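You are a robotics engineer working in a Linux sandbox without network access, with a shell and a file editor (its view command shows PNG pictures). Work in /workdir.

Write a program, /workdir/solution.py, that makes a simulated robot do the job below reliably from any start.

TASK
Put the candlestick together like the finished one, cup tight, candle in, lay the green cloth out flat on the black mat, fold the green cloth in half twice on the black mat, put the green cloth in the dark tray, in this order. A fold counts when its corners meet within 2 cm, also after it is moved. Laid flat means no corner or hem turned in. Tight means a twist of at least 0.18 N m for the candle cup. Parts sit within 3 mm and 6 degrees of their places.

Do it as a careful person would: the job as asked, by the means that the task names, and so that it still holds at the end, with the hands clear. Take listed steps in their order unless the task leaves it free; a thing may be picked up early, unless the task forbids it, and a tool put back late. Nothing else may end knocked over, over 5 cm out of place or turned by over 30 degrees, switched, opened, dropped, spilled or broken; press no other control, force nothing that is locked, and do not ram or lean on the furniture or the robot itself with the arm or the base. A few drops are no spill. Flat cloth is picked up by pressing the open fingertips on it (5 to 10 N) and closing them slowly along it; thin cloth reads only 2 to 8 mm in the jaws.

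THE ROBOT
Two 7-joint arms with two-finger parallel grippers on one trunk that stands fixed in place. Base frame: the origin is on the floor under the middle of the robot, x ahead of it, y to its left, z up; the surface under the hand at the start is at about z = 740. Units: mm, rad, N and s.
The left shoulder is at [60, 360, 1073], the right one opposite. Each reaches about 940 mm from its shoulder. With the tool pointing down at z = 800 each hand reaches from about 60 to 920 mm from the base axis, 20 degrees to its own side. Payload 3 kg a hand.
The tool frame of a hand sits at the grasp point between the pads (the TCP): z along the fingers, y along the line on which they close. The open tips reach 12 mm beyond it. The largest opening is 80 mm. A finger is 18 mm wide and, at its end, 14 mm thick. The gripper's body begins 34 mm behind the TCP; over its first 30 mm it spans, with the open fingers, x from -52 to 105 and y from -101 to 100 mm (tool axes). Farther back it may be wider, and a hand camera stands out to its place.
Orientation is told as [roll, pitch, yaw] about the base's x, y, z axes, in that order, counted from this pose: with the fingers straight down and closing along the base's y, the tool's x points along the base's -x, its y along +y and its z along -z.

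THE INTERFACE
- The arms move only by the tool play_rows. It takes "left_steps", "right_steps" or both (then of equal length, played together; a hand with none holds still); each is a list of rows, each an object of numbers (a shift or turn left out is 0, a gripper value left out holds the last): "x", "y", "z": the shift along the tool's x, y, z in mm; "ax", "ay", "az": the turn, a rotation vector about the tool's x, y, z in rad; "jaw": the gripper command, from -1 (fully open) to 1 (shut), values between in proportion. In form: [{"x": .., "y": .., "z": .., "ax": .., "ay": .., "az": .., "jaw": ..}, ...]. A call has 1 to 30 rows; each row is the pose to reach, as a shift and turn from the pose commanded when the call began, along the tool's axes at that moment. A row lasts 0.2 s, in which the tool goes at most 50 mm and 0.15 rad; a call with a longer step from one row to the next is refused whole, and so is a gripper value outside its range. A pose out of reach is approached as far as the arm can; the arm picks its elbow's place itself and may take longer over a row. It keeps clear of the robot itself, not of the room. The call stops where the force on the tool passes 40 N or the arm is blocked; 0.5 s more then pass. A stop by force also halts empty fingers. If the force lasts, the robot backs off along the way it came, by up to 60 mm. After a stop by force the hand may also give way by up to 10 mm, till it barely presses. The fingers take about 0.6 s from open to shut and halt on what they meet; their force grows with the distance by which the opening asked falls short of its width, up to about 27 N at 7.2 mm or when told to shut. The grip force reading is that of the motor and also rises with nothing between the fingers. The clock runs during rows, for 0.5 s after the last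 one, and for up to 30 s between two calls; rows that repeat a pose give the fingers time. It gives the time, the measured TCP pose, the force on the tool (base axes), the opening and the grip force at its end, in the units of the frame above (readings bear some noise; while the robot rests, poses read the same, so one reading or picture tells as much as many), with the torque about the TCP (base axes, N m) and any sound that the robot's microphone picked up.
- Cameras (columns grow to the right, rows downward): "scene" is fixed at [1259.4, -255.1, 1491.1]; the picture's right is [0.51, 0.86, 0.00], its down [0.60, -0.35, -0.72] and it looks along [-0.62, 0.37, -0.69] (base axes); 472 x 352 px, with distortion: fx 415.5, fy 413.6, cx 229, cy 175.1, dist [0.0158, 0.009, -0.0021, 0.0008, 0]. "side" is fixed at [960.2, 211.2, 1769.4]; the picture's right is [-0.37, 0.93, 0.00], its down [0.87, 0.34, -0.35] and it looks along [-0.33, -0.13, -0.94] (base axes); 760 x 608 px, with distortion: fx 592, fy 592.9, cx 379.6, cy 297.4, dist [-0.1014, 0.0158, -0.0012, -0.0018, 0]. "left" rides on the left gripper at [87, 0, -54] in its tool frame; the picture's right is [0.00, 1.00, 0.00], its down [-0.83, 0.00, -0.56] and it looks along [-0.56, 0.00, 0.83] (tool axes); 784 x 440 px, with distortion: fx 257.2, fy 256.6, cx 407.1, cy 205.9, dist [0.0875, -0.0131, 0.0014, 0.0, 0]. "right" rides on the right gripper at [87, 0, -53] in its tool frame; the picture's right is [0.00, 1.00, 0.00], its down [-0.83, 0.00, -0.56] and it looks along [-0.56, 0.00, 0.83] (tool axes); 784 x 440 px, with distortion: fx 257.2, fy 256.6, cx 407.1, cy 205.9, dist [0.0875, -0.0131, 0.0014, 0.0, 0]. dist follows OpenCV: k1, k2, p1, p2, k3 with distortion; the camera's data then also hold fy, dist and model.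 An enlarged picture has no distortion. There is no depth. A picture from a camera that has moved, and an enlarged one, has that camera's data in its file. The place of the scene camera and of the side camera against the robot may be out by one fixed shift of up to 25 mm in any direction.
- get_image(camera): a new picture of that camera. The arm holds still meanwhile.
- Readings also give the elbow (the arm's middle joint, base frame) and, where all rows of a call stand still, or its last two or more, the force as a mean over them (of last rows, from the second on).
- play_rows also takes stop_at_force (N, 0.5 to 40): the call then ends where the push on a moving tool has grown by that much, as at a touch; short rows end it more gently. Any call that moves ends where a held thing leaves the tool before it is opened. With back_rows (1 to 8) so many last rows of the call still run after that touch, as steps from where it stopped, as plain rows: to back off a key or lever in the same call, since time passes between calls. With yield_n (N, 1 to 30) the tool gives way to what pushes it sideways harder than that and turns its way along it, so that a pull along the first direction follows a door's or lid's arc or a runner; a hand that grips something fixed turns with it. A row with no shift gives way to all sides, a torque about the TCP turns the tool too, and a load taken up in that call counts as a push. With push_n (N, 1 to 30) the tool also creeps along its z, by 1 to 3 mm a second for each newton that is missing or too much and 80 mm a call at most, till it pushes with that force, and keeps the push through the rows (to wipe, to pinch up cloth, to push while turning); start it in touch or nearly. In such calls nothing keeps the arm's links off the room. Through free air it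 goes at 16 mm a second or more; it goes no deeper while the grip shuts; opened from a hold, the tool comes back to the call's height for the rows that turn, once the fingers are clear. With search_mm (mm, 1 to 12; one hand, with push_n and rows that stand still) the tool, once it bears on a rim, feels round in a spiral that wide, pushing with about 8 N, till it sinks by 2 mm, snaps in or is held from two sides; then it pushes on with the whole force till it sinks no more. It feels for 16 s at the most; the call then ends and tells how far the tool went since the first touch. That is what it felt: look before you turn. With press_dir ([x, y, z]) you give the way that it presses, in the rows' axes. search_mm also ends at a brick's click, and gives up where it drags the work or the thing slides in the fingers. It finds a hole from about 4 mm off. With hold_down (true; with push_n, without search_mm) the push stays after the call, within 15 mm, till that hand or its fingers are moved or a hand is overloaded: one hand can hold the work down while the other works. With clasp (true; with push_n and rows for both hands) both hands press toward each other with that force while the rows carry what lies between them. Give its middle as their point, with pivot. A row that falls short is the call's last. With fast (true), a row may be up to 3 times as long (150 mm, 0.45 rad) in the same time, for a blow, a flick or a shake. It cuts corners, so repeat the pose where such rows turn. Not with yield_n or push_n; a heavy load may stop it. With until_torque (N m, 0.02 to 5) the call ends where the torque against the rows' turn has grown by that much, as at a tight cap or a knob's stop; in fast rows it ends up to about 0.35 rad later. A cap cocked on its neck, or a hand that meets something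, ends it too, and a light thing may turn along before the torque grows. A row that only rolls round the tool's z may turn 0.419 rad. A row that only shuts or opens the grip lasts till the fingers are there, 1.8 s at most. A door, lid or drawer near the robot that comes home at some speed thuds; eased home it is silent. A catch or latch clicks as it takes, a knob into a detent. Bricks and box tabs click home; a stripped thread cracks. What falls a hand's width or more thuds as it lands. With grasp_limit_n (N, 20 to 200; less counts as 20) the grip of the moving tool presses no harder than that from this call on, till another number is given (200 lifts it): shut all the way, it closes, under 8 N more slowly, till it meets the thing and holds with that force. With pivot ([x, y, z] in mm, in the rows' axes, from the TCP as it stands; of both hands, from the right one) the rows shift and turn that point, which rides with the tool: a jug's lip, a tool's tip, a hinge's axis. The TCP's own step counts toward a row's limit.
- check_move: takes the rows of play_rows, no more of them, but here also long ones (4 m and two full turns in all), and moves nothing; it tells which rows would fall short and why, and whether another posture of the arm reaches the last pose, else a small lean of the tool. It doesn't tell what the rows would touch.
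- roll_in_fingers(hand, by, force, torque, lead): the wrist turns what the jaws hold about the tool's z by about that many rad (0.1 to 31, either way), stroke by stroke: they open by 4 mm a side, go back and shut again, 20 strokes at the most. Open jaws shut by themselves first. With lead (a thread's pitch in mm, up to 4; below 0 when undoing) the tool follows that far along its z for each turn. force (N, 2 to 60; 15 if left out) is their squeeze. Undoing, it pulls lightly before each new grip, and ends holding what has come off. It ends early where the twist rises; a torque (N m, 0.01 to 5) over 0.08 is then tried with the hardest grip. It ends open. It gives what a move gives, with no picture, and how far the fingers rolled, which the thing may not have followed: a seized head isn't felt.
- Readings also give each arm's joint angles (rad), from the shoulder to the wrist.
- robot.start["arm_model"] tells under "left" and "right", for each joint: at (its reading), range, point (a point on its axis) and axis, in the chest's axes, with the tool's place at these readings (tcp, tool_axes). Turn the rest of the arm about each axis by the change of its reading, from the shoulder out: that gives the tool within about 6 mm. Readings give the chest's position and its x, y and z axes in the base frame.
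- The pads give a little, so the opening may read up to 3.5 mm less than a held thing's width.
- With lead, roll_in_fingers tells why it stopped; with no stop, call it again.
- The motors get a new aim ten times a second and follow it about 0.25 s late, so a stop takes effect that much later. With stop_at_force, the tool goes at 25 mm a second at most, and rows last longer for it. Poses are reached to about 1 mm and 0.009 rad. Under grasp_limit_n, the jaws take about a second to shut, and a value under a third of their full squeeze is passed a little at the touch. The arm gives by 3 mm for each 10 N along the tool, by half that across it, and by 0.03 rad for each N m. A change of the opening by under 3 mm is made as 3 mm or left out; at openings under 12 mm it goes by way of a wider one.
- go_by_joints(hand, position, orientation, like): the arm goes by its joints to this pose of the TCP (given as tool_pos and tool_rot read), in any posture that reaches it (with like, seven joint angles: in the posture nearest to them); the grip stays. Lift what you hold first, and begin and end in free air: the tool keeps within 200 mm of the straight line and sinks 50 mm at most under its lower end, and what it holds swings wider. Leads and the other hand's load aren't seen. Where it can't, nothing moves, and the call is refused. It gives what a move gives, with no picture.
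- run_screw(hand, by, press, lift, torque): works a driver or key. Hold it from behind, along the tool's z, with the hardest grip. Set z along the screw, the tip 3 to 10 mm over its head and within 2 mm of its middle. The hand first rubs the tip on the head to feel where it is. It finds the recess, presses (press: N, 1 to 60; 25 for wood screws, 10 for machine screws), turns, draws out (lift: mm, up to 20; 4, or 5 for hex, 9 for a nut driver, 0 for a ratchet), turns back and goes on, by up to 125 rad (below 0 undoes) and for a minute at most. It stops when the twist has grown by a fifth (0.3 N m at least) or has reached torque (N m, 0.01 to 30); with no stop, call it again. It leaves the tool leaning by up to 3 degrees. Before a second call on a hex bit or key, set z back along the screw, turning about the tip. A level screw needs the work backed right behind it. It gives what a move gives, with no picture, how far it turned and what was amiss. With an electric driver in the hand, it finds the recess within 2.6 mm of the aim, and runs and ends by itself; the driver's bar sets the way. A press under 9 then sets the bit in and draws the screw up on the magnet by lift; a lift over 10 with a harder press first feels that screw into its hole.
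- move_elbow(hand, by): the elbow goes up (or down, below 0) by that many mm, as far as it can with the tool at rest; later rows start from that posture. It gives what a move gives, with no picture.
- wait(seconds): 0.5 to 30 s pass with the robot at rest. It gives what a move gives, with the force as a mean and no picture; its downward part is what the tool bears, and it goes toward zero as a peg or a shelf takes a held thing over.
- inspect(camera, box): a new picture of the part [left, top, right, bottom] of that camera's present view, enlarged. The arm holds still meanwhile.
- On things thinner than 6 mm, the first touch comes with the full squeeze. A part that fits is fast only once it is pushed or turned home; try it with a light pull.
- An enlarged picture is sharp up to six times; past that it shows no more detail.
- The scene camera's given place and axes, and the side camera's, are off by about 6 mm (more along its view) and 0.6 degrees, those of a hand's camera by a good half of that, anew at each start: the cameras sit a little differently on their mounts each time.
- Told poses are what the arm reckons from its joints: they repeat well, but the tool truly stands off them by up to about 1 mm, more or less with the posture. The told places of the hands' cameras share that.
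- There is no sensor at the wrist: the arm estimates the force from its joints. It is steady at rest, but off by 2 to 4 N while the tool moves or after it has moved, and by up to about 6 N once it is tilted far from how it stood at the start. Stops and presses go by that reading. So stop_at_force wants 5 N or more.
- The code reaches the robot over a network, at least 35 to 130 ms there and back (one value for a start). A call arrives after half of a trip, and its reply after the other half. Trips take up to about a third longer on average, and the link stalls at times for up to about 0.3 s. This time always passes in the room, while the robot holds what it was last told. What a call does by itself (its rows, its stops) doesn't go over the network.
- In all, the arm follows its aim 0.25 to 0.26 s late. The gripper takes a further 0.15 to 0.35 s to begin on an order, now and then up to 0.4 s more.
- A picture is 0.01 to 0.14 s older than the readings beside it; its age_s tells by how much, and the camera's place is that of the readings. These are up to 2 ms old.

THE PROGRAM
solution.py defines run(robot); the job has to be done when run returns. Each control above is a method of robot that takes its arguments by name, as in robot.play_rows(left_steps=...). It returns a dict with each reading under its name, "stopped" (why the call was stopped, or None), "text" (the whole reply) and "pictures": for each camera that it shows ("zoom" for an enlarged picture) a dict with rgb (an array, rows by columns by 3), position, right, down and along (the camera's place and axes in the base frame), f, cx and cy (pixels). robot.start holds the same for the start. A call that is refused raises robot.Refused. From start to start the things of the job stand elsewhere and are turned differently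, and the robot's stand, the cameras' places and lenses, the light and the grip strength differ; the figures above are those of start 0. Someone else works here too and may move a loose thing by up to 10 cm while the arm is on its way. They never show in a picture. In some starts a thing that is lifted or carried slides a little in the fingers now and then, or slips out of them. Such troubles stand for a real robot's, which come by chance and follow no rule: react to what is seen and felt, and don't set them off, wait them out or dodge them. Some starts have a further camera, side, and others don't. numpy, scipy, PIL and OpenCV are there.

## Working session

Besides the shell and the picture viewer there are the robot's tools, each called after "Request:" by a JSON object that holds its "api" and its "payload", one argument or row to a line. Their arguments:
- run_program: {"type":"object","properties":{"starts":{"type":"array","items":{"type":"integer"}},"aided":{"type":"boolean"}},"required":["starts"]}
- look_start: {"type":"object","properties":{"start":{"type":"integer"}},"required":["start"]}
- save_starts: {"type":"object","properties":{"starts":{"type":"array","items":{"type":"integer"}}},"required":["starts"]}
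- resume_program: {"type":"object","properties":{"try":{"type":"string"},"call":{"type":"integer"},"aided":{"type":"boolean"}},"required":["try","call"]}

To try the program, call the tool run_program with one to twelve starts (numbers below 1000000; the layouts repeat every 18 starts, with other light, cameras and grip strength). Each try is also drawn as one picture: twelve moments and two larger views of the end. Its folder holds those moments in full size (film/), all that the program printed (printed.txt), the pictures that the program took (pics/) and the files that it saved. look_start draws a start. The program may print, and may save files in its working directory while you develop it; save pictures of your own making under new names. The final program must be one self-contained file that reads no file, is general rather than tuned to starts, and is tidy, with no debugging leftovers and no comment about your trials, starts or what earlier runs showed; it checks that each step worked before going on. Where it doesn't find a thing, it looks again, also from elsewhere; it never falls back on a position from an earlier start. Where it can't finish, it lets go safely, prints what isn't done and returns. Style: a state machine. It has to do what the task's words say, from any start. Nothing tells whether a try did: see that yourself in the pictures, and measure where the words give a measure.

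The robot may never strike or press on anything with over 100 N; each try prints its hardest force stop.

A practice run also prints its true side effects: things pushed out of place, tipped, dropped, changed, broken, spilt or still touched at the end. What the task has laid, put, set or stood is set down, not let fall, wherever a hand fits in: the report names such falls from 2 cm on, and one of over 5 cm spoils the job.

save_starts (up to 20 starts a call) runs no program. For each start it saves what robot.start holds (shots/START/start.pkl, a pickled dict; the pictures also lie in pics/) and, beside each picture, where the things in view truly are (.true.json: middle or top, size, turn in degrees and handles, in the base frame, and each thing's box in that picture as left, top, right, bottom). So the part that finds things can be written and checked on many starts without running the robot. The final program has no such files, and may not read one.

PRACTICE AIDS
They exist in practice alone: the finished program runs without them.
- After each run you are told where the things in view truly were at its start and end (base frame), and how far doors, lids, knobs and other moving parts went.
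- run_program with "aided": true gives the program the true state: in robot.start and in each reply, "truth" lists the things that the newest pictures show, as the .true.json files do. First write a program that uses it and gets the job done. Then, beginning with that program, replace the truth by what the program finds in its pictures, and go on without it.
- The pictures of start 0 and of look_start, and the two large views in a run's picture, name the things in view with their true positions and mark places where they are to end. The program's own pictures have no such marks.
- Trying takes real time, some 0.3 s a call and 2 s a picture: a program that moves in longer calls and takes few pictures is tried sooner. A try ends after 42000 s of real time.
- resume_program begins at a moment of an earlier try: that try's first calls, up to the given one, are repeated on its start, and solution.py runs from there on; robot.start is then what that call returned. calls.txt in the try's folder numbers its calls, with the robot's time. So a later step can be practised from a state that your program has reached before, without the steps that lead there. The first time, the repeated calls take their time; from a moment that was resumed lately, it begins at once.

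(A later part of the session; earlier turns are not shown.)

```bash
cd /workdir; ls; wc -l src/*.py; cat src/90_job.py
```

```text
dev
pics
runs
shots
solution.py
src
start0
tools
view
    42 src/00_head.py
   299 src/10_geometry.py
   202 src/20_arms.py
   301 src/30_table.py
   214 src/40_parts.py
   231 src/50_bench.py
   563 src/60_candlestick.py
   552 src/70_cloth.py
   254 src/90_job.py
  2658 total
# ---------------------------------------------------------------------------------------------------------------
# The state machine
# ---------------------------------------------------------------------------------------------------------------

class State(enum.IntEnum):
    SURVEY = enum.auto()
    STAND_FOOT = enum.auto()
    THREAD_PART = enum.auto()
    SET_ON_CUP = enum.auto()
    TIGHTEN_CUP = enum.auto()
    PUT_IN_CANDLE = enum.auto()
    JUDGE_CANDLESTICK = enum.auto()
    FIND_PARTS = enum.auto()  # after a setback with the candlestick
    JUDGE_OPEN_CLOTH = enum.auto()
    SPREAD = enum.auto()
    SMOOTH = enum.auto()
    FOLD_FIRST = enum.auto()
    JUDGE_STRIP = enum.auto()
    FOLD_SECOND = enum.auto()
    JUDGE_PACKET = enum.auto()
    STOW = enum.auto()
    UNFOLD = enum.auto()  # after a fold that is not good enough
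    PUT_CLOTH_DOWN = enum.auto()  # after a setback with the cloth
    END = enum.auto()


class Job:
    """Each state is the method of its name: it does one step, checks it and tells the next state."""

    STEPS = BUILT, FLAT, FOLDED, STOWED = ("put the candlestick together", "lay the green cloth out flat",
                                           "fold the green cloth twice", "put the green cloth in the dark tray")
    MOST_SETBACKS = 8  # of any one state, in a row
    MOST_FOLDS = 4  # tried on the cloth before it is laid out anew
    PATIENCE = 2500.0  # after so many seconds the cloth is put away as well as it comes
    TIME_LIMIT = 3100.0
    SIZES = ((292.0, 292.0), (150.0, 296.0), (152.0, 152.0))  # of the cloth's outline after no, one and two folds
    SLACK = (12.0, 13.0, 9.2)  # by how much each may be off
    SLACK_IN_TRAY = 15.0  # its wall may raise an edge
    ROUGHLY = 31.0  # so far off, it still is of that shape
    STANDING_UP = 11.0  # the most that a layer of the packet may show

    def __init__(self, robot):
        self.robot = robot
        self.bench = Bench(robot)
        self.stick = CandlestickWork(self.bench)
        self.cloth = ClothWork(self.bench)
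        self.done = dict.fromkeys(self.STEPS, False)
        self.setbacks = collections.Counter()
        self.shape = None  # the cloth as last seen
        self.folds = 0
        self.folds_tried = 0
        self.strip_good = False
        self.stowed = False
        self.curled = []  # the corners that want smoothing
        self.smoothed = False
        self.near_misses = 0  # how often the cloth lay open but not quite flat

    def run(self):
        state = State.SURVEY
        while state is not State.END and self.clock < self.TIME_LIMIT:
            state = self.attempt(state)
        self.let_go()
        if not all(self.done.values()):
            print("Not done as asked: " + "; ".join(step for step in self.STEPS if not self.done[step]) + ".")

    @property
    def clock(self):
        return self.bench.arms.reading["clock"]

    def attempt(self, state):
        """Run a state.  A refused move, or a picture that makes no sense, counts as a setback too."""
        try:
            if state not in (State.FIND_PARTS, State.PUT_CLOTH_DOWN):
                self.bench.unwind()
            following = getattr(self, state.name.lower())()
        except (Setback, self.robot.Refused, ValueError, IndexError) as trouble:
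            print(f"{state.name}: {trouble}")
            self.setbacks[state] += 1
            if self.setbacks[state] > self.MOST_SETBACKS:
                return State.END
            if state is State.SURVEY:
                return state
            return State.FIND_PARTS if state <= State.FIND_PARTS else State.PUT_CLOTH_DOWN
        self.setbacks[state] = 0
        return following

    def let_go(self):
        """Set down what is still held and take the hands clear."""
        if self.stick.held:
            self.attempt(State.FIND_PARTS)
        elif self.done[self.BUILT]:
            self.attempt(State.PUT_CLOTH_DOWN)
        with contextlib.suppress(self.robot.Refused):
            self.bench.park(*HANDS)

    # The candlestick ---------------------------------------------------------------------------------------------

    def survey(self):
        stances = self.bench.survey(20.0 * self.setbacks[State.SURVEY] * way(2.4 * self.setbacks[State.SURVEY]))
        for part, stance in stances.items():
            self.stick.note(part, stance.place, stance.lean)
        return State.STAND_FOOT

    def next_on_candlestick(self):
        stick = self.stick
        if not stick.foot_stands_clear():
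            return State.STAND_FOOT
        if PAN not in stick.stack:
            return State.THREAD_PART
        if CUP not in stick.stack:
            return State.SET_ON_CUP
        if not stick.tight:
            return State.TIGHTEN_CUP
        return State.JUDGE_CANDLESTICK if CANDLE in stick.stack else State.PUT_IN_CANDLE

    def stand_foot(self):
        self.stick.stand_foot()
        return self.next_on_candlestick()

    def thread_part(self):
        self.stick.thread(PARTS[1 + len(self.stick.stack)])
        return self.next_on_candlestick()

    def set_on_cup(self):
        self.stick.set_on_cup()
        return self.next_on_candlestick()

    def tighten_cup(self):
        self.stick.tighten_cup()
        return self.next_on_candlestick()

    def put_in_candle(self):
        self.stick.put_in_candle()
        return self.next_on_candlestick()

    def judge_candlestick(self):
        self.stick.check_candle()
        self.done[self.BUILT] = True
        return State.JUDGE_OPEN_CLOTH

    def find_parts(self):
        self.stick.put_back()
        self.bench.unwind()
        self.stick.find()
        return self.next_on_candlestick()

    # The cloth ---------------------------------------------------------------------------------------------------

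    def judge_cloth(self):
        return (State.JUDGE_OPEN_CLOTH, State.JUDGE_STRIP, State.JUDGE_PACKET)[self.folds]

    def misfit(self):
        return self.shape.misfit(self.SIZES[self.folds])

    def lies_on(self, ground, margin):
        return ground.outside(self.shape.outline).max() < margin

    def in_shape_on_mat(self):
        return self.misfit() < self.ROUGHLY and self.lies_on(self.bench.mat, 2.0)

    def fold_came_about(self):
        """Whether the cloth has the area that it should after the last fold; if not, that fold does not count."""
        if self.shape.area < 1.6 * math.prod(self.SIZES[self.folds]):
            return True
        self.folds -= 1
        return False

    @property
    def patient(self):
        return self.clock < self.PATIENCE

    def judge_open_cloth(self):
        self.shape = self.cloth.look("right", self.bench.mat.centre, 430.0)
        if not self.in_shape_on_mat() or self.folds_tried >= self.MOST_FOLDS:
            return State.SPREAD
        faults = self.shape.corner_faults()
        self.curled = np.flatnonzero(faults > 0.7 * self.SLACK[0])
        if len(self.curled) and not self.smoothed:
            return State.SMOOTH
        fault = max(faults.max(), 500.0 * (1.0 - self.shape.area / CLOTH_SIDE ** 2))
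        self.done[self.FLAT] = fault < self.SLACK[0] + min(self.near_misses, 3)
        if self.done[self.FLAT] or not self.patient:
            return State.FOLD_FIRST
        self.near_misses += 1
        return State.SPREAD

    def spread(self):
        self.smoothed, self.folds_tried = False, 0
        self.cloth.open_further(self.shape)
        return State.JUDGE_OPEN_CLOTH

    def smooth(self):
        self.smoothed = True
        self.cloth.smooth(self.shape, self.curled, 2 ** self.folds)
        return self.judge_cloth()

    def fold(self, work):
        self.folds, self.folds_tried, self.smoothed = self.folds + 1, self.folds_tried + 1, False
        work(self.shape)
        return self.judge_cloth()

    def fold_first(self):
        return self.fold(self.cloth.fold_first)

    def judge_strip(self):
        self.shape = self.cloth.look("left", self.bench.mat.centre + [-65.0, 0.0], 360.0)
        if not self.fold_came_about():
            return State.JUDGE_OPEN_CLOTH
        self.strip_good = self.misfit() < self.SLACK[1]
        if self.in_shape_on_mat() and self.folds_tried < self.MOST_FOLDS and (self.strip_good or not self.patient):
            return State.FOLD_SECOND
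        return State.UNFOLD

    def fold_second(self):
        return self.fold(self.cloth.fold_second)

    def judge_packet(self):
        bench = self.bench
        self.shape = self.cloth.look("left", bench.tray.centre if self.stowed else bench.mat.centre + [-60.0, 15.0], 290.0)
        if not self.stowed and not self.fold_came_about():
            return State.JUDGE_STRIP
        in_tray = self.lies_on(bench.tray, 3.0)
        good = self.strip_good and (self.misfit() < self.SLACK_IN_TRAY if self.stowed
                                    else self.misfit() < self.SLACK[2] and self.lies_on(bench.mat, 2.0))
        if good and not self.stowed and self.cloth.standing_up(self.shape) > self.STANDING_UP:
            if not self.smoothed:
                self.curled = [0]
                return State.SMOOTH
            good = False
        self.done[self.FOLDED], self.done[self.STOWED] = good, in_tray
        if self.patient and (not good or (not in_tray and self.setbacks[State.STOW] > 2)):
            return State.UNFOLD
        return State.END if in_tray else State.STOW

    def stow(self):
        self.bench.check_tray()
        self.cloth.stow(self.shape)
        self.stowed = True
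        return State.JUDGE_PACKET

    def unfold(self):
        self.done.update(dict.fromkeys(self.STEPS[1:], False))
        self.folds, self.folds_tried, self.stowed, self.smoothed = 0, 0, False, False
        self.setbacks[State.STOW] = 0
        self.cloth.unfold(self.shape)
        return State.JUDGE_OPEN_CLOTH

    def put_cloth_down(self):
        self.cloth.put_down()
        return self.judge_cloth()


def run(robot):
    Job(robot).run()
```

```bash
cd /workdir; sed -n 1,420p src/70_cloth.py
```

```text
# ---------------------------------------------------------------------------------------------------------------
# The cloth
# ---------------------------------------------------------------------------------------------------------------

@dataclass
class Grip:
    """Where a hand pinches: one fingertip on the cloth, the other just outside its edge."""
    pose: Pose
    inward: np.ndarray
    opening: float
    cost: float
    inset: float = 0.0  # along the hem, from the tip that it stands for


class ClothWork:
    """Spreads, folds and puts away the cloth, judging each step by a picture from above."""

    OPENING = 44.0
    OUTSIDE = 5.0  # from the outer fingertip to the cloth's edge
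    INSET = 14.0  # from the middle of the fingers to the edge beside them
    CORNER_INSET = 38.0  # the same at the cloth's own corners, which keep a curl if they are pinched
    PRESS = 7.0
    TUCK = 48.0  # a pinch at an edge takes up this much of the cloth
    PEEL = 33.0  # so much farther in, both fingertips are on the upper layer and leave the lower ones
    FOLD_OPENING = 46.0
    FOLD_INSET = 26.0  # nearer to the hem, the pinch may catch a slanting wrinkle
    APEX_INSET = 10.0  # the apex is the middle of the first fold, where all layers are joined
    ARCH_HEIGHT = 55.0
    ARCH_INSET = 110.0
    ARCH_OPENING = 37.0
    ARCH_LEANS = (0.1, 0.52)  # one behind the other, the hands have to lean apart
    LETTING_GO = ((12, 0), (12, 5), (18, 8), (24, 11), (30, 14), (36, 17), (36, 20), (36, 22))  # opening and way ahead
    INTO_TRAY = (((-45.0, -80.0), 62.0, 0.9), ((-50.0, -10.0), 62.0, 0.7), ((-25.0, 42.0), 55.0, 0.3),
                 ((32.0, 64.0), 42.0, 0.0))  # the apex's place, height and turn

    def __init__(self, bench):
        self.bench, self.arms = bench, bench.arms
        self.let_go = []  # (place, corner likeness) of what the hands held last
        self.missed = []  # grips that closed on nothing
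        self.areas = []  # since it was last shaken out
        self.steps_bunched = 0  # for how many steps it has stayed far from open
        self.turn_over = False  # whether the cloth has to be turned over before it is laid out again

    def seen_from(self, hand, middle, size=None):
        """The cloth in a picture from above a place, enlarged to a square of the given size; None if it does not show."""
        bench, z = self.bench, self.bench.spot(middle)[2] + 4.0
        bench.park(*(other for other in HANDS if other != hand))
        bench.cruise(hand, bench.overhead(hand, middle - [15.0, 0.0], 400.0 if size else 470.0), width=80.0)
        view = self.arms.zoom(hand, at(middle, z) + size / 2 * SQUARE) if size else self.arms.look(hand)
        return Shape.seen_in(view, z, middle)

    def look(self, hand, middle, size):
        """The cloth from above: enlarged if it lies where it is expected, else wherever wider views show it."""
        shape = self.seen_from(hand, middle, size)
        if shape and shape.whole:
            return shape
        for hand, middle in ((hand, (middle + shape.centre) / 2 - [10.0, 0.0] if shape else middle),
                             ("left", self.bench.tray.centre), ("right", self.bench.mat.centre - [100.0, 200.0])):
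            if shape := self.seen_from(hand, middle):
                return shape
        raise Setback("the green cloth is not to be seen")

    # Pinching ----------------------------------------------------------------------------------------------------

    def grips_at(self, hand, middle, inward, opening):
        """The ways in which a hand can close along a direction at a place."""
        bench, grips = self.bench, []
        tips = middle + np.outer([-1, 1], inward) * (opening / 2 + 7.0)
        if not bench.grid.lookup(bench.top, tips, False).all():
            return grips
        ground = max(bench.spot(tip)[2] for tip in tips)
        for yaw in wrap(angle_of(inward) - math.pi / 2) + math.pi * np.arange(-2, 3):
            outward = way(yaw) * math.copysign(1.0, way(yaw) @ way(heading(hand, middle)))
            for tilt in np.arange(0.0, 0.55, 0.05):
                pose = Pose(at(middle, ground + TIP), yaw, tilt * outward)
                if yaw_allowed(hand, pose) and reach_left(hand, pose) > 5.0:
                    pose = bench.resting(pose, opening, ground)
                    if all(bench.room_for(hand, pose, width) >= 5.0 for width in (opening, opening / 2, 0.0)):
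                        again = sum(norm(old.pose.point - pose.point) < 35.0 and old.inward @ inward > 0.9
                                    for old in self.missed)
                        grips.append(Grip(pose, inward, opening, tilt + 0.5 * again))
                    break
        return grips

    def grips_on(self, hand, shape, tip):
        """Pinches at a tip.  They close along the threads, for a fold across them can leave a kink."""
        near = tip.point + self.INSET * math.sqrt(2) * tip.inward
        opening = self.OPENING + min(16.0, 8.0 * sum(norm(old.pose.point[:2] - near) < 50.0 for old in self.missed))
        inset = self.CORNER_INSET if tip.likeness > 0.45 else self.INSET
        grips = []
        for angle in shape.weave(near) + math.pi / 2 * np.arange(4):
            inward = way(angle)
            if inward @ tip.inward > 0.4:
                start = near + (inset - self.INSET) * left_of(inward) * math.copysign(1.0, left_of(inward) @ tip.inward)
                edge = next((d for d in range(1, 36) if not shape.covers(start - d * inward)), 36)
                middle = start + (opening / 2 - edge - self.OUTSIDE + tip.depth) * inward
                if shape.covers(middle + (opening / 2 + 5.0) * inward):
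                    grips += [dataclasses.replace(grip, inset=inset) for grip in self.grips_at(hand, middle, inward, opening)]
        return grips

    def approach(self, grips):
        """The way to the grips: one hand after the other at cruising height, then down together."""
        above = {hand: self.bench.aloft(hand, grip.pose.point, grip.pose.yaw) for hand, grip in grips.items()}
        down = {hand: [grip.pose.moved(UP * 80.0), grip.pose.moved(UP * 14.0)] for hand, grip in grips.items()}
        return above, down

    def can_reach(self, grips, then=()):
        above, down = self.approach(grips)
        arms, bench = self.arms, self.bench
        if len(grips) == 2:
            turned = bench.parking("left", above["left"].yaw)
            paths = {"left": [arms.aim["left"], turned, above["left"]], "right": [above["right"]] * 3}
        elif "left" in grips:
            paths = {"left": [arms.aim["left"], above["left"]], "right": [bench.parking("right")] * 2}
            down["right"] = [bench.parking("right")] * 2
        else:
            paths = {"right": [above["right"]]}
        return arms.can_follow({hand: path + down[hand] + [poses[hand] for poses in then]
                                for hand, path in paths.items()})

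    def pinch(self, grips, lift=25.0):
        if "right" not in grips:
            self.bench.park("right")
        self.go_to(grips)
        self.close_on(grips, lift)

    def go_to(self, grips):
        above, down = self.approach(grips)
        for hand in sorted(grips, reverse=True):
            self.bench.cruise(hand, above[hand], width=grips[hand].opening)
        if self.arms.follow(down) or self.arms.fell_short:
            raise Setback("the way down to the cloth was blocked")

    def close_on(self, grips, lift):
        """Press the open fingertips on the cloth, close them slowly along it and lift a little."""
        arms = self.arms
        arms.follow({hand: [grip.pose.moved(UP * 5.0)] for hand, grip in grips.items()}, step=10.0)
        shares = np.array([1.0, 1.0, 1.0, 1.0, 0.75, 0.5, 0.0])
        arms.play({hand: [arms.aim[hand]] * len(shares) for hand in grips},
                  {hand: shares * grip.opening for hand, grip in grips.items()}, push_n=self.PRESS, grasp_limit_n=200.0)
        arms.jaws(0.0, *grips)
        arms.follow({hand: [arms.aim[hand].moved(UP * lift)] for hand in grips}, step=13.0)
        empty = [grip for hand, grip in grips.items() if not self.holds(hand)]
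        if empty:
            self.missed += empty
            self.release(grips)
            raise Setback("the fingers closed on nothing")
        self.missed = []

    def holds(self, hand):
        return 0.4 < self.arms.width(hand) < 25.0

    def release(self, hands, z=None, hover=4.0, widest=56.0, stroke=None):
        """Set down what the hands hold, open them as far as there is room, maybe stroke away, and lift them off."""
        arms, bench = self.arms, self.bench
        z = bench.mat_z if z is None else z
        ends = {hand: bench.resting(arms.aim[hand], widest, z, hover) for hand in hands}
        opening = next((width for width in np.arange(widest, 16.0, -8.0)
                        if all(bench.room_for(hand, pose, width) >= 5.0 for hand, pose in ends.items())), 16.0)
        arms.follow({hand: [pose] for hand, pose in ends.items()}, step=12.0)
        arms.jaws(opening, *hands)
        for hand in hands if stroke is not None else ():
            end = self.reaching(hand, ends[hand].point + stroke, ends[hand].yaw)
            ends[hand] = end.at_height(max(end.point[2], bench.resting(end, opening, z, hover).point[2]))
        arms.follow({hand: [end.moved(UP * up) for up in (0.0, 15.0, 55.0)] for hand, end in ends.items()}, step=15.0)
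        bench.rise(*hands)

    def carry(self, paths, step=30.0):
        stopped = self.arms.follow(paths, step=step)
        if not all(self.holds(hand) for hand in paths):
            raise Setback("the cloth slipped out of the fingers")
        if stopped:
            stopped = self.arms.follow({hand: path[-1:] for hand, path in paths.items()}, step=step)
        astray = max(norm(self.arms.pose(hand).point - path[-1].point) for hand, path in paths.items())
        if stopped or astray > 20.0 or not all(self.holds(hand) for hand in paths):
            raise Setback("the hands were stopped while they carried the cloth")

    def reaching(self, hand, point, yaw):
        """The pose nearest to upright at a point, or as near to the point as the arm gets with the hand off the mat."""
        point = np.array(point, float)
        while (pose := within_reach(hand, point, yaw, most=0.95)) is None:
            point[0] -= 4.0
        return pose.at_height(max(point[2], self.bench.resting(pose, 0.0, self.bench.mat_z + 3.0).point[2]))

    # Spreading ---------------------------------------------------------------------------------------------------

    def trail(self, hand):
        """Let the cloth hang from one hand, then draw it across the mat so that its lowest corner trails."""
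        bench, here = self.bench, self.arms.aim[hand]
        ends = {"left": [(-175, -150), (65, 105)], "right": [(-165, 175), (25, -125)]}[hand]
        start, end = bench.mat.centre + np.array(ends, float)
        low, high = np.array(YAW_RANGE[hand]) + sorted((heading(hand, start), heading(hand, end)), reverse=True)
        yaw = float(np.clip(here.yaw, low, high))
        way_points = [at(here.point, bench.mat_z + 220.0), at(start, bench.mat_z + 400.0)]
        self.carry({hand: [self.reaching(hand, point, yaw) for point in way_points]}, 44.0)
        way_points = [at(start + 0.25 * (end - start), bench.mat_z + 340.0), at(end, bench.mat_z + 40.0)]
        self.carry({hand: [self.reaching(hand, point, yaw) for point in way_points]})
        self.release([hand], hover=10.0)
        return end

    def shake_out(self, shape, tips):
        """With one hand: from a true corner if one shows, else from the tip that hung lowest, else from the middle."""
        self.areas, self.turn_over = [], False
        origin = self.let_go[0][0] if self.let_go else shape.centre
        reach = max((norm(tip.point - origin) for tip in tips), default=0.0)
        choices = [(grip.cost - 1.5 * max(tip.likeness - 0.4, 0) - norm(tip.point - origin) / reach
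                    + (0.3 if hand == "right" else 0.0) + 0.02 * abs(grip.pose.yaw - self.arms.aim[hand].yaw),
                    hand, grip, tip) for tip in tips for hand in HANDS for grip in self.grips_on(hand, shape, tip)]
        free = self.bench.grid.lookup(self.bench.top & (self.bench.padded[2][1] < 0), shape.grid.xy, False)
        depth = ndimage.distance_transform_edt(shape.mask & free)
        middle = shape.grid.xy[np.unravel_index(np.argmax(depth), depth.shape)]
        choices += [(0.2 + grip.cost, hand, grip, Tip(middle, way(0.0), np.eye(2), 0.0)) for hand in HANDS for turn in (0, 1)
                    for grip in self.grips_at(hand, middle, way(shape.weave(middle) + turn * math.pi / 2), 64.0)]
        for _, hand, grip, tip in sorted(choices, key=lambda choice: choice[0])[:10]:
            if self.can_reach({hand: grip}):
                self.pinch({hand: grip})
                self.let_go = [(self.trail(hand), tip.likeness)]
                return
        raise Setback("no part of the cloth can be pinched")

    def line(self, x, height, span, yaws):
        """Both hands side by side over the mat."""
        middle = self.bench.mat.centre[1] - 12.0 + max(0.0, span - 290.0) / 4
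        poses = {hand: self.reaching(hand, (x, middle + side * span / 2, self.bench.mat_z + height), yaws[hand])
                 for hand, side in zip(HANDS, (1, -1))}
        x = min(pose.point[0] for pose in poses.values())
        return {hand: self.reaching(hand, (x, *pose.point[1:]), pose.yaw) for hand, pose in poses.items()}

    def carry_both(self, lines, step=30.0):
        self.carry({hand: [poses[hand] for poses in lines] for hand in HANDS}, step)

    def hanging(self, grips):
        """The yaws and the span with which both hands first hold up the cloth."""
        across = (grips["left"].pose.point - grips["right"].pose.point)[:2]
        turn = wrap(math.pi / 2 - angle_of(across))
        return {hand: grip.pose.yaw + turn for hand, grip in grips.items()}, norm(across) - 8.0

    def pair_up(self, shape, pairs):
        """Grips for both hands on the best pair of tips that they can take together; the pairs come with a cost."""
        options = functools.cache(lambda hand, k: self.grips_on(hand, shape, tips[k]))
        tips = [tip for _, left, right in pairs for tip in (left, right)]
        number = {id(tip): k for k, tip in enumerate(tips)}
        choices = []
        for cost, left, right in sorted(pairs, key=lambda pair: pair[0])[:14]:
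            across = unit(left.point - right.point)
            for both in itertools.product(options("left", number[id(left)]), options("right", number[id(right)])):
                askew = sum(0.01 * grip.inset * abs(grip.inward @ across) - 0.05 * side * grip.pose.axes[:2, 0] @ across
                            for grip, side in zip(both, (1, -1)))
                choices.append((cost + askew + both[0].cost + both[1].cost, dict(zip(HANDS, both)), (left, right)))
        asked = 0
        for _, grips, chosen in sorted(choices, key=lambda choice: choice[0]):
            yaws, span = self.hanging(grips)
            lines = [self.line(self.bench.mat.centre[0] + x, 330.0, span, yaws) for x in (-150.0, 60.0)]
            opening = max(grip.opening for grip in grips.values())
            if (all(yaw_allowed(hand, pose) for poses in lines for hand, pose in poses.items())
                    and gap_between_hands({hand: grip.pose for hand, grip in grips.items()}, opening) > 18.0
                    and gap_between_hands(lines[0], 0.0) > 18.0):
                if self.can_reach(grips, lines[:1]):
                    return grips, chosen
                asked += 1
                if asked > 10:
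                    break
        return None, None

    def stretch(self, x, due, yaws):
        """Move the hands apart till the cloth between them is taut.  Tells the span that leaves it just slack."""
        arms = self.arms

        def span():
            return arms.pose("left").point[1] - arms.pose("right").point[1]

        before = span()
        for _ in range(2):
            stopped = arms.follow({hand: [pose] for hand, pose in self.line(x, 330.0, due + 78.0, yaws).items()},
                                  step=5.0, stop_at_force=5.0)
            if not all(self.holds(hand) for hand in HANDS):
                raise Setback("the cloth slipped out of the fingers")
            if not stopped or span() > min(before + 8.0, due - 10.0):
                break
        return span() - 6.0 * bool(stopped)

    @property
    def before_table(self):
        return self.bench.mat.corners()[:, 0].min() - 80.0

    def spread(self, grips, tips):
        """Hold the cloth up with both hands, stretch it and lay it down.

        Two corners of one hem are laid down toward the robot, which leaves the cloth flat.  Anything else is drawn
        in over the table's edge, which strokes out the corners that hang free and leaves them within reach."""
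        arms, bench = self.arms, self.bench
        middle, out = bench.mat.centre[0], self.before_table
        self.pinch(grips)
        yaws, span = self.hanging(grips)
        lifted = {hand: self.reaching(hand, at(grip.pose.point, bench.mat_z + 170.0), grip.pose.yaw)
                  for hand, grip in grips.items()}
        self.carry_both([lifted, self.line(middle - 100.0, 330.0, span, yaws)], 40.0)
        due = CLOTH_SIDE - sum(grip.inset for grip in grips.values())
        span = self.stretch(middle - 100.0, due, yaws)
        hem = min(tip.likeness for tip in tips) > 0.45 and abs(span - due) < 20.0
        self.turn_over = hem and not self.turn_over
        near, tuck = bench.mat.corners()[[0, 3], 0].max() + 14.0, self.TUCK + min(tip.depth for tip in tips)
        if self.turn_over:
            end = near + tuck
            self.carry_both([self.line(end + 295.0, 290.0, span, yaws)], 30.0)
            stops = ((265, 245), (205, 205), (50, 62), (0, 24))
            self.carry_both([self.line(end + x, height, span, yaws) for x, height in stops], 35.0)
            self.release(HANDS, widest=40.0, hover=5.0, stroke=(-45.0, 0.0, 2.0))
        else:
            end = near + CLOTH_SIDE - tuck + 22.0
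            self.carry_both([self.line(out, 330.0, span, yaws)], 30.0)
            stops = ((out, 120), (out + 90, 80), (end - 40, 40), (end, 26))
            self.carry_both([self.line(x, height, span, yaws) for x, height in stops], 35.0)
            self.release(HANDS, widest=32.0, hover=6.0, stroke=(45.0, 0.0, 2.0))
        self.let_go = [(arms.aim[hand].point[:2], tip.likeness) for hand, tip in zip(HANDS, tips)]

    def pairs(self, shape, tips):
        """Pairs of places to hold the cloth up by, with their costs: the best are the two ends of one hem."""
        def worth(tip):
            return max([tip.likeness] + [0.75 * was for place, was in self.let_go if norm(place - tip.point) < 70.0])

        def along_side(tip, other):
            return float((tip.sides @ unit(other.point - tip.point)).max() > 0.95) * min(1.0, worth(tip) + 0.3)

        couples = [(-worth(one) - worth(other), one, other) for one, other in itertools.combinations(tips, 2)]
        couples += [(-1.2 * tip.likeness, tip, end) for tip in tips if tip.likeness > 0.6 for end in shape.hem_ends(tip)]
        pairs = []
        for cost, one, other in couples:
            length = norm(one.point - other.point)
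            cost += max(0.0, CLOTH_SIDE - length) / 250.0 + 0.8 * (length > CLOTH_SIDE + 35.0)
            cost -= 0.25 * (along_side(one, other) + along_side(other, one))
            for left, right in ((one, other), (other, one)):
                across = unit(left.point - right.point)
                if length > 150.0 and across[1] > -0.25:
                    pairs.append((cost + 0.15 * (1 - across[1]), left, right))
        return pairs

    def open_further(self, shape):
        """One step toward a flat cloth.  A folded side hem would stay folded between two hands, and layers that keep
        together have to be peeled apart."""
        tips = shape.tips()
        share = shape.area / CLOTH_SIDE ** 2
        self.areas.append(share)
        self.steps_bunched = (self.steps_bunched + 1) * (share < 0.62)
        if self.steps_bunched > 2 and self.steps_bunched % 2 == 0:
            tips = [dataclasses.replace(tip, depth=self.PEEL * (tip.likeness > 0.45)) for tip in tips]
        stalled = len(self.areas) > 3 and max(self.areas[-3:]) < min(0.92, max(self.areas[:-3]) + 0.03)
        frame = Rectangle.around(shape.outline)
        side_folded = 0.7 < share < 0.92 and frame.size[1] < CLOTH_SIDE - 20.0 and shape.area > 0.92 * frame.size.prod()
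        if share > 0.27 and not stalled and not side_folded:
            grips, chosen = self.pair_up(shape, self.pairs(shape, tips))
            if grips:
                return self.spread(grips, chosen)
        self.shake_out(shape, tips)

    def unfold(self, shape):
        """Lift the upper layer by its free corners: a strip's with both hands, a packet's with one."""
        self.areas, self.steps_bunched, self.turn_over = [], 0, False
        corners, axes = shape.corners(), Rectangle.around(shape.outline).axes
        right, left = (Tip(corners[k], unit(-SQUARE[k, :2] @ axes), axes, 1.0, self.PEEL) for k in (0, 3))
        if norm(left.point - right.point) > 0.8 * CLOTH_SIDE:
            grips, chosen = self.pair_up(shape, [(0.0, left, right)])
            if grips:
                return self.spread(grips, chosen)
        self.shake_out(shape, [right])

    def smooth(self, shape, corners, layers):
        """Press these corners down with shut fingers; a single layer is stroked outward first."""
        arms, bench = self.arms, self.bench
        points = shape.meeting_points()[0][corners]
        for hand, side in (("right", -1), ("left", 1)):
            mine = points[side * (points[:, 1] - bench.mat.centre[1] + 70.0) > 0]
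            for number, corner in enumerate(mine):
                inward, ground = unit(shape.centre - corner), bench.spot(corner)[2]
                end = self.reaching(hand, at(corner + 14.0 * inward, ground + TIP), heading(hand, corner) - side * 3.0)
                end = bench.resting(end.moved(at(-TIP * end.lean, 0.0)), 0.0, ground, 3.0 + 2.0 * layers)
                start = end.moved(at(45.0 * inward, 0.0) if layers == 1 else 20.0 * UP)
                if number == 0:
                    bench.park(*(other for other in HANDS if other != hand))
                    bench.cruise(hand, bench.aloft(hand, start.point, start.yaw), width=0.0)
                if min(bench.room_for(hand, pose, 0.0) for pose in (start, end)) >= 4.0:
                    if (arms.move(hand, start.moved(UP * 45.0)) or arms.move(hand, start, end, step=12.0)
                            or arms.play({hand: [arms.aim[hand]] * 4}, push_n=self.PRESS)):
                        raise Setback("the way to a corner of the cloth was blocked")
                    arms.move(hand, end.moved(UP * 45.0), step=25.0)

    def put_down(self):
        """After a setback: whatever the hands still hold is brought over the mat and laid down there."""
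        arms, bench = self.arms, self.bench
        holding = [hand for hand in HANDS if self.holds(hand)]
        if holding:
            middle = np.mean([arms.aim[hand].point for hand in holding], 0)
            settled = middle[2] < bench.mat_z + 75.0 and bench.mat.outside(middle[:2]) < -40.0
            if len(holding) == 1 and not settled:
                self.draw_back(*(hand for hand in HANDS if hand not in holding))
                self.let_go = [(self.trail(holding[0]), 0.0)]
                return
            for goal in () if settled else (middle[:2], bench.mat.centre - [70.0, 0.0]):
                shift = at(goal, bench.mat_z + 200.0) - np.mean([arms.aim[hand].point for hand in holding], 0)
                self.carry({hand: [arms.aim[hand].moved(shift)] for hand in holding})
            self.release(holding, hover=15.0, widest=32.0)
        self.draw_back(*HANDS)

    def draw_back(self, *hands):
        """Park empty hands; a low right hand may be under the left arm, so it first moves out to its side."""
        bench, here = self.bench, self.arms.aim["right"]
        if "right" in hands and here.point[2] < bench.mat_z + 100.0 and abs(here.point[1] - bench.mat.centre[1]) < 60.0:
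            self.arms.move("right", here.moved([-40.0, 0.0, 45.0]), here.moved([-60.0, -130.0, 150.0]))
        bench.park(*hands)

    # Folding -----------------------------------------------------------------------------------------------------

    def draw_in(self, yaws, places, end):
        """Lift the cloth so that it hangs free, and draw it straight in over the table's edge.

        A curve would drag the lower layer aside."""
        z, aim, out = self.bench.mat_z, self.arms.aim, self.before_table
        self.carry({hand: [self.reaching(hand, at(aim[hand].point, z + 185.0), aim[hand].yaw)] for hand in HANDS}, 25.0)
        for leg, step in ((((out, 185),), 30.0), (((out, 75), (out + 90, 55), (end, 30)), 20.0)):
            self.carry({hand: [self.reaching(hand, (x, places[hand], z + height), yaws[hand]) for x, height in leg]
```

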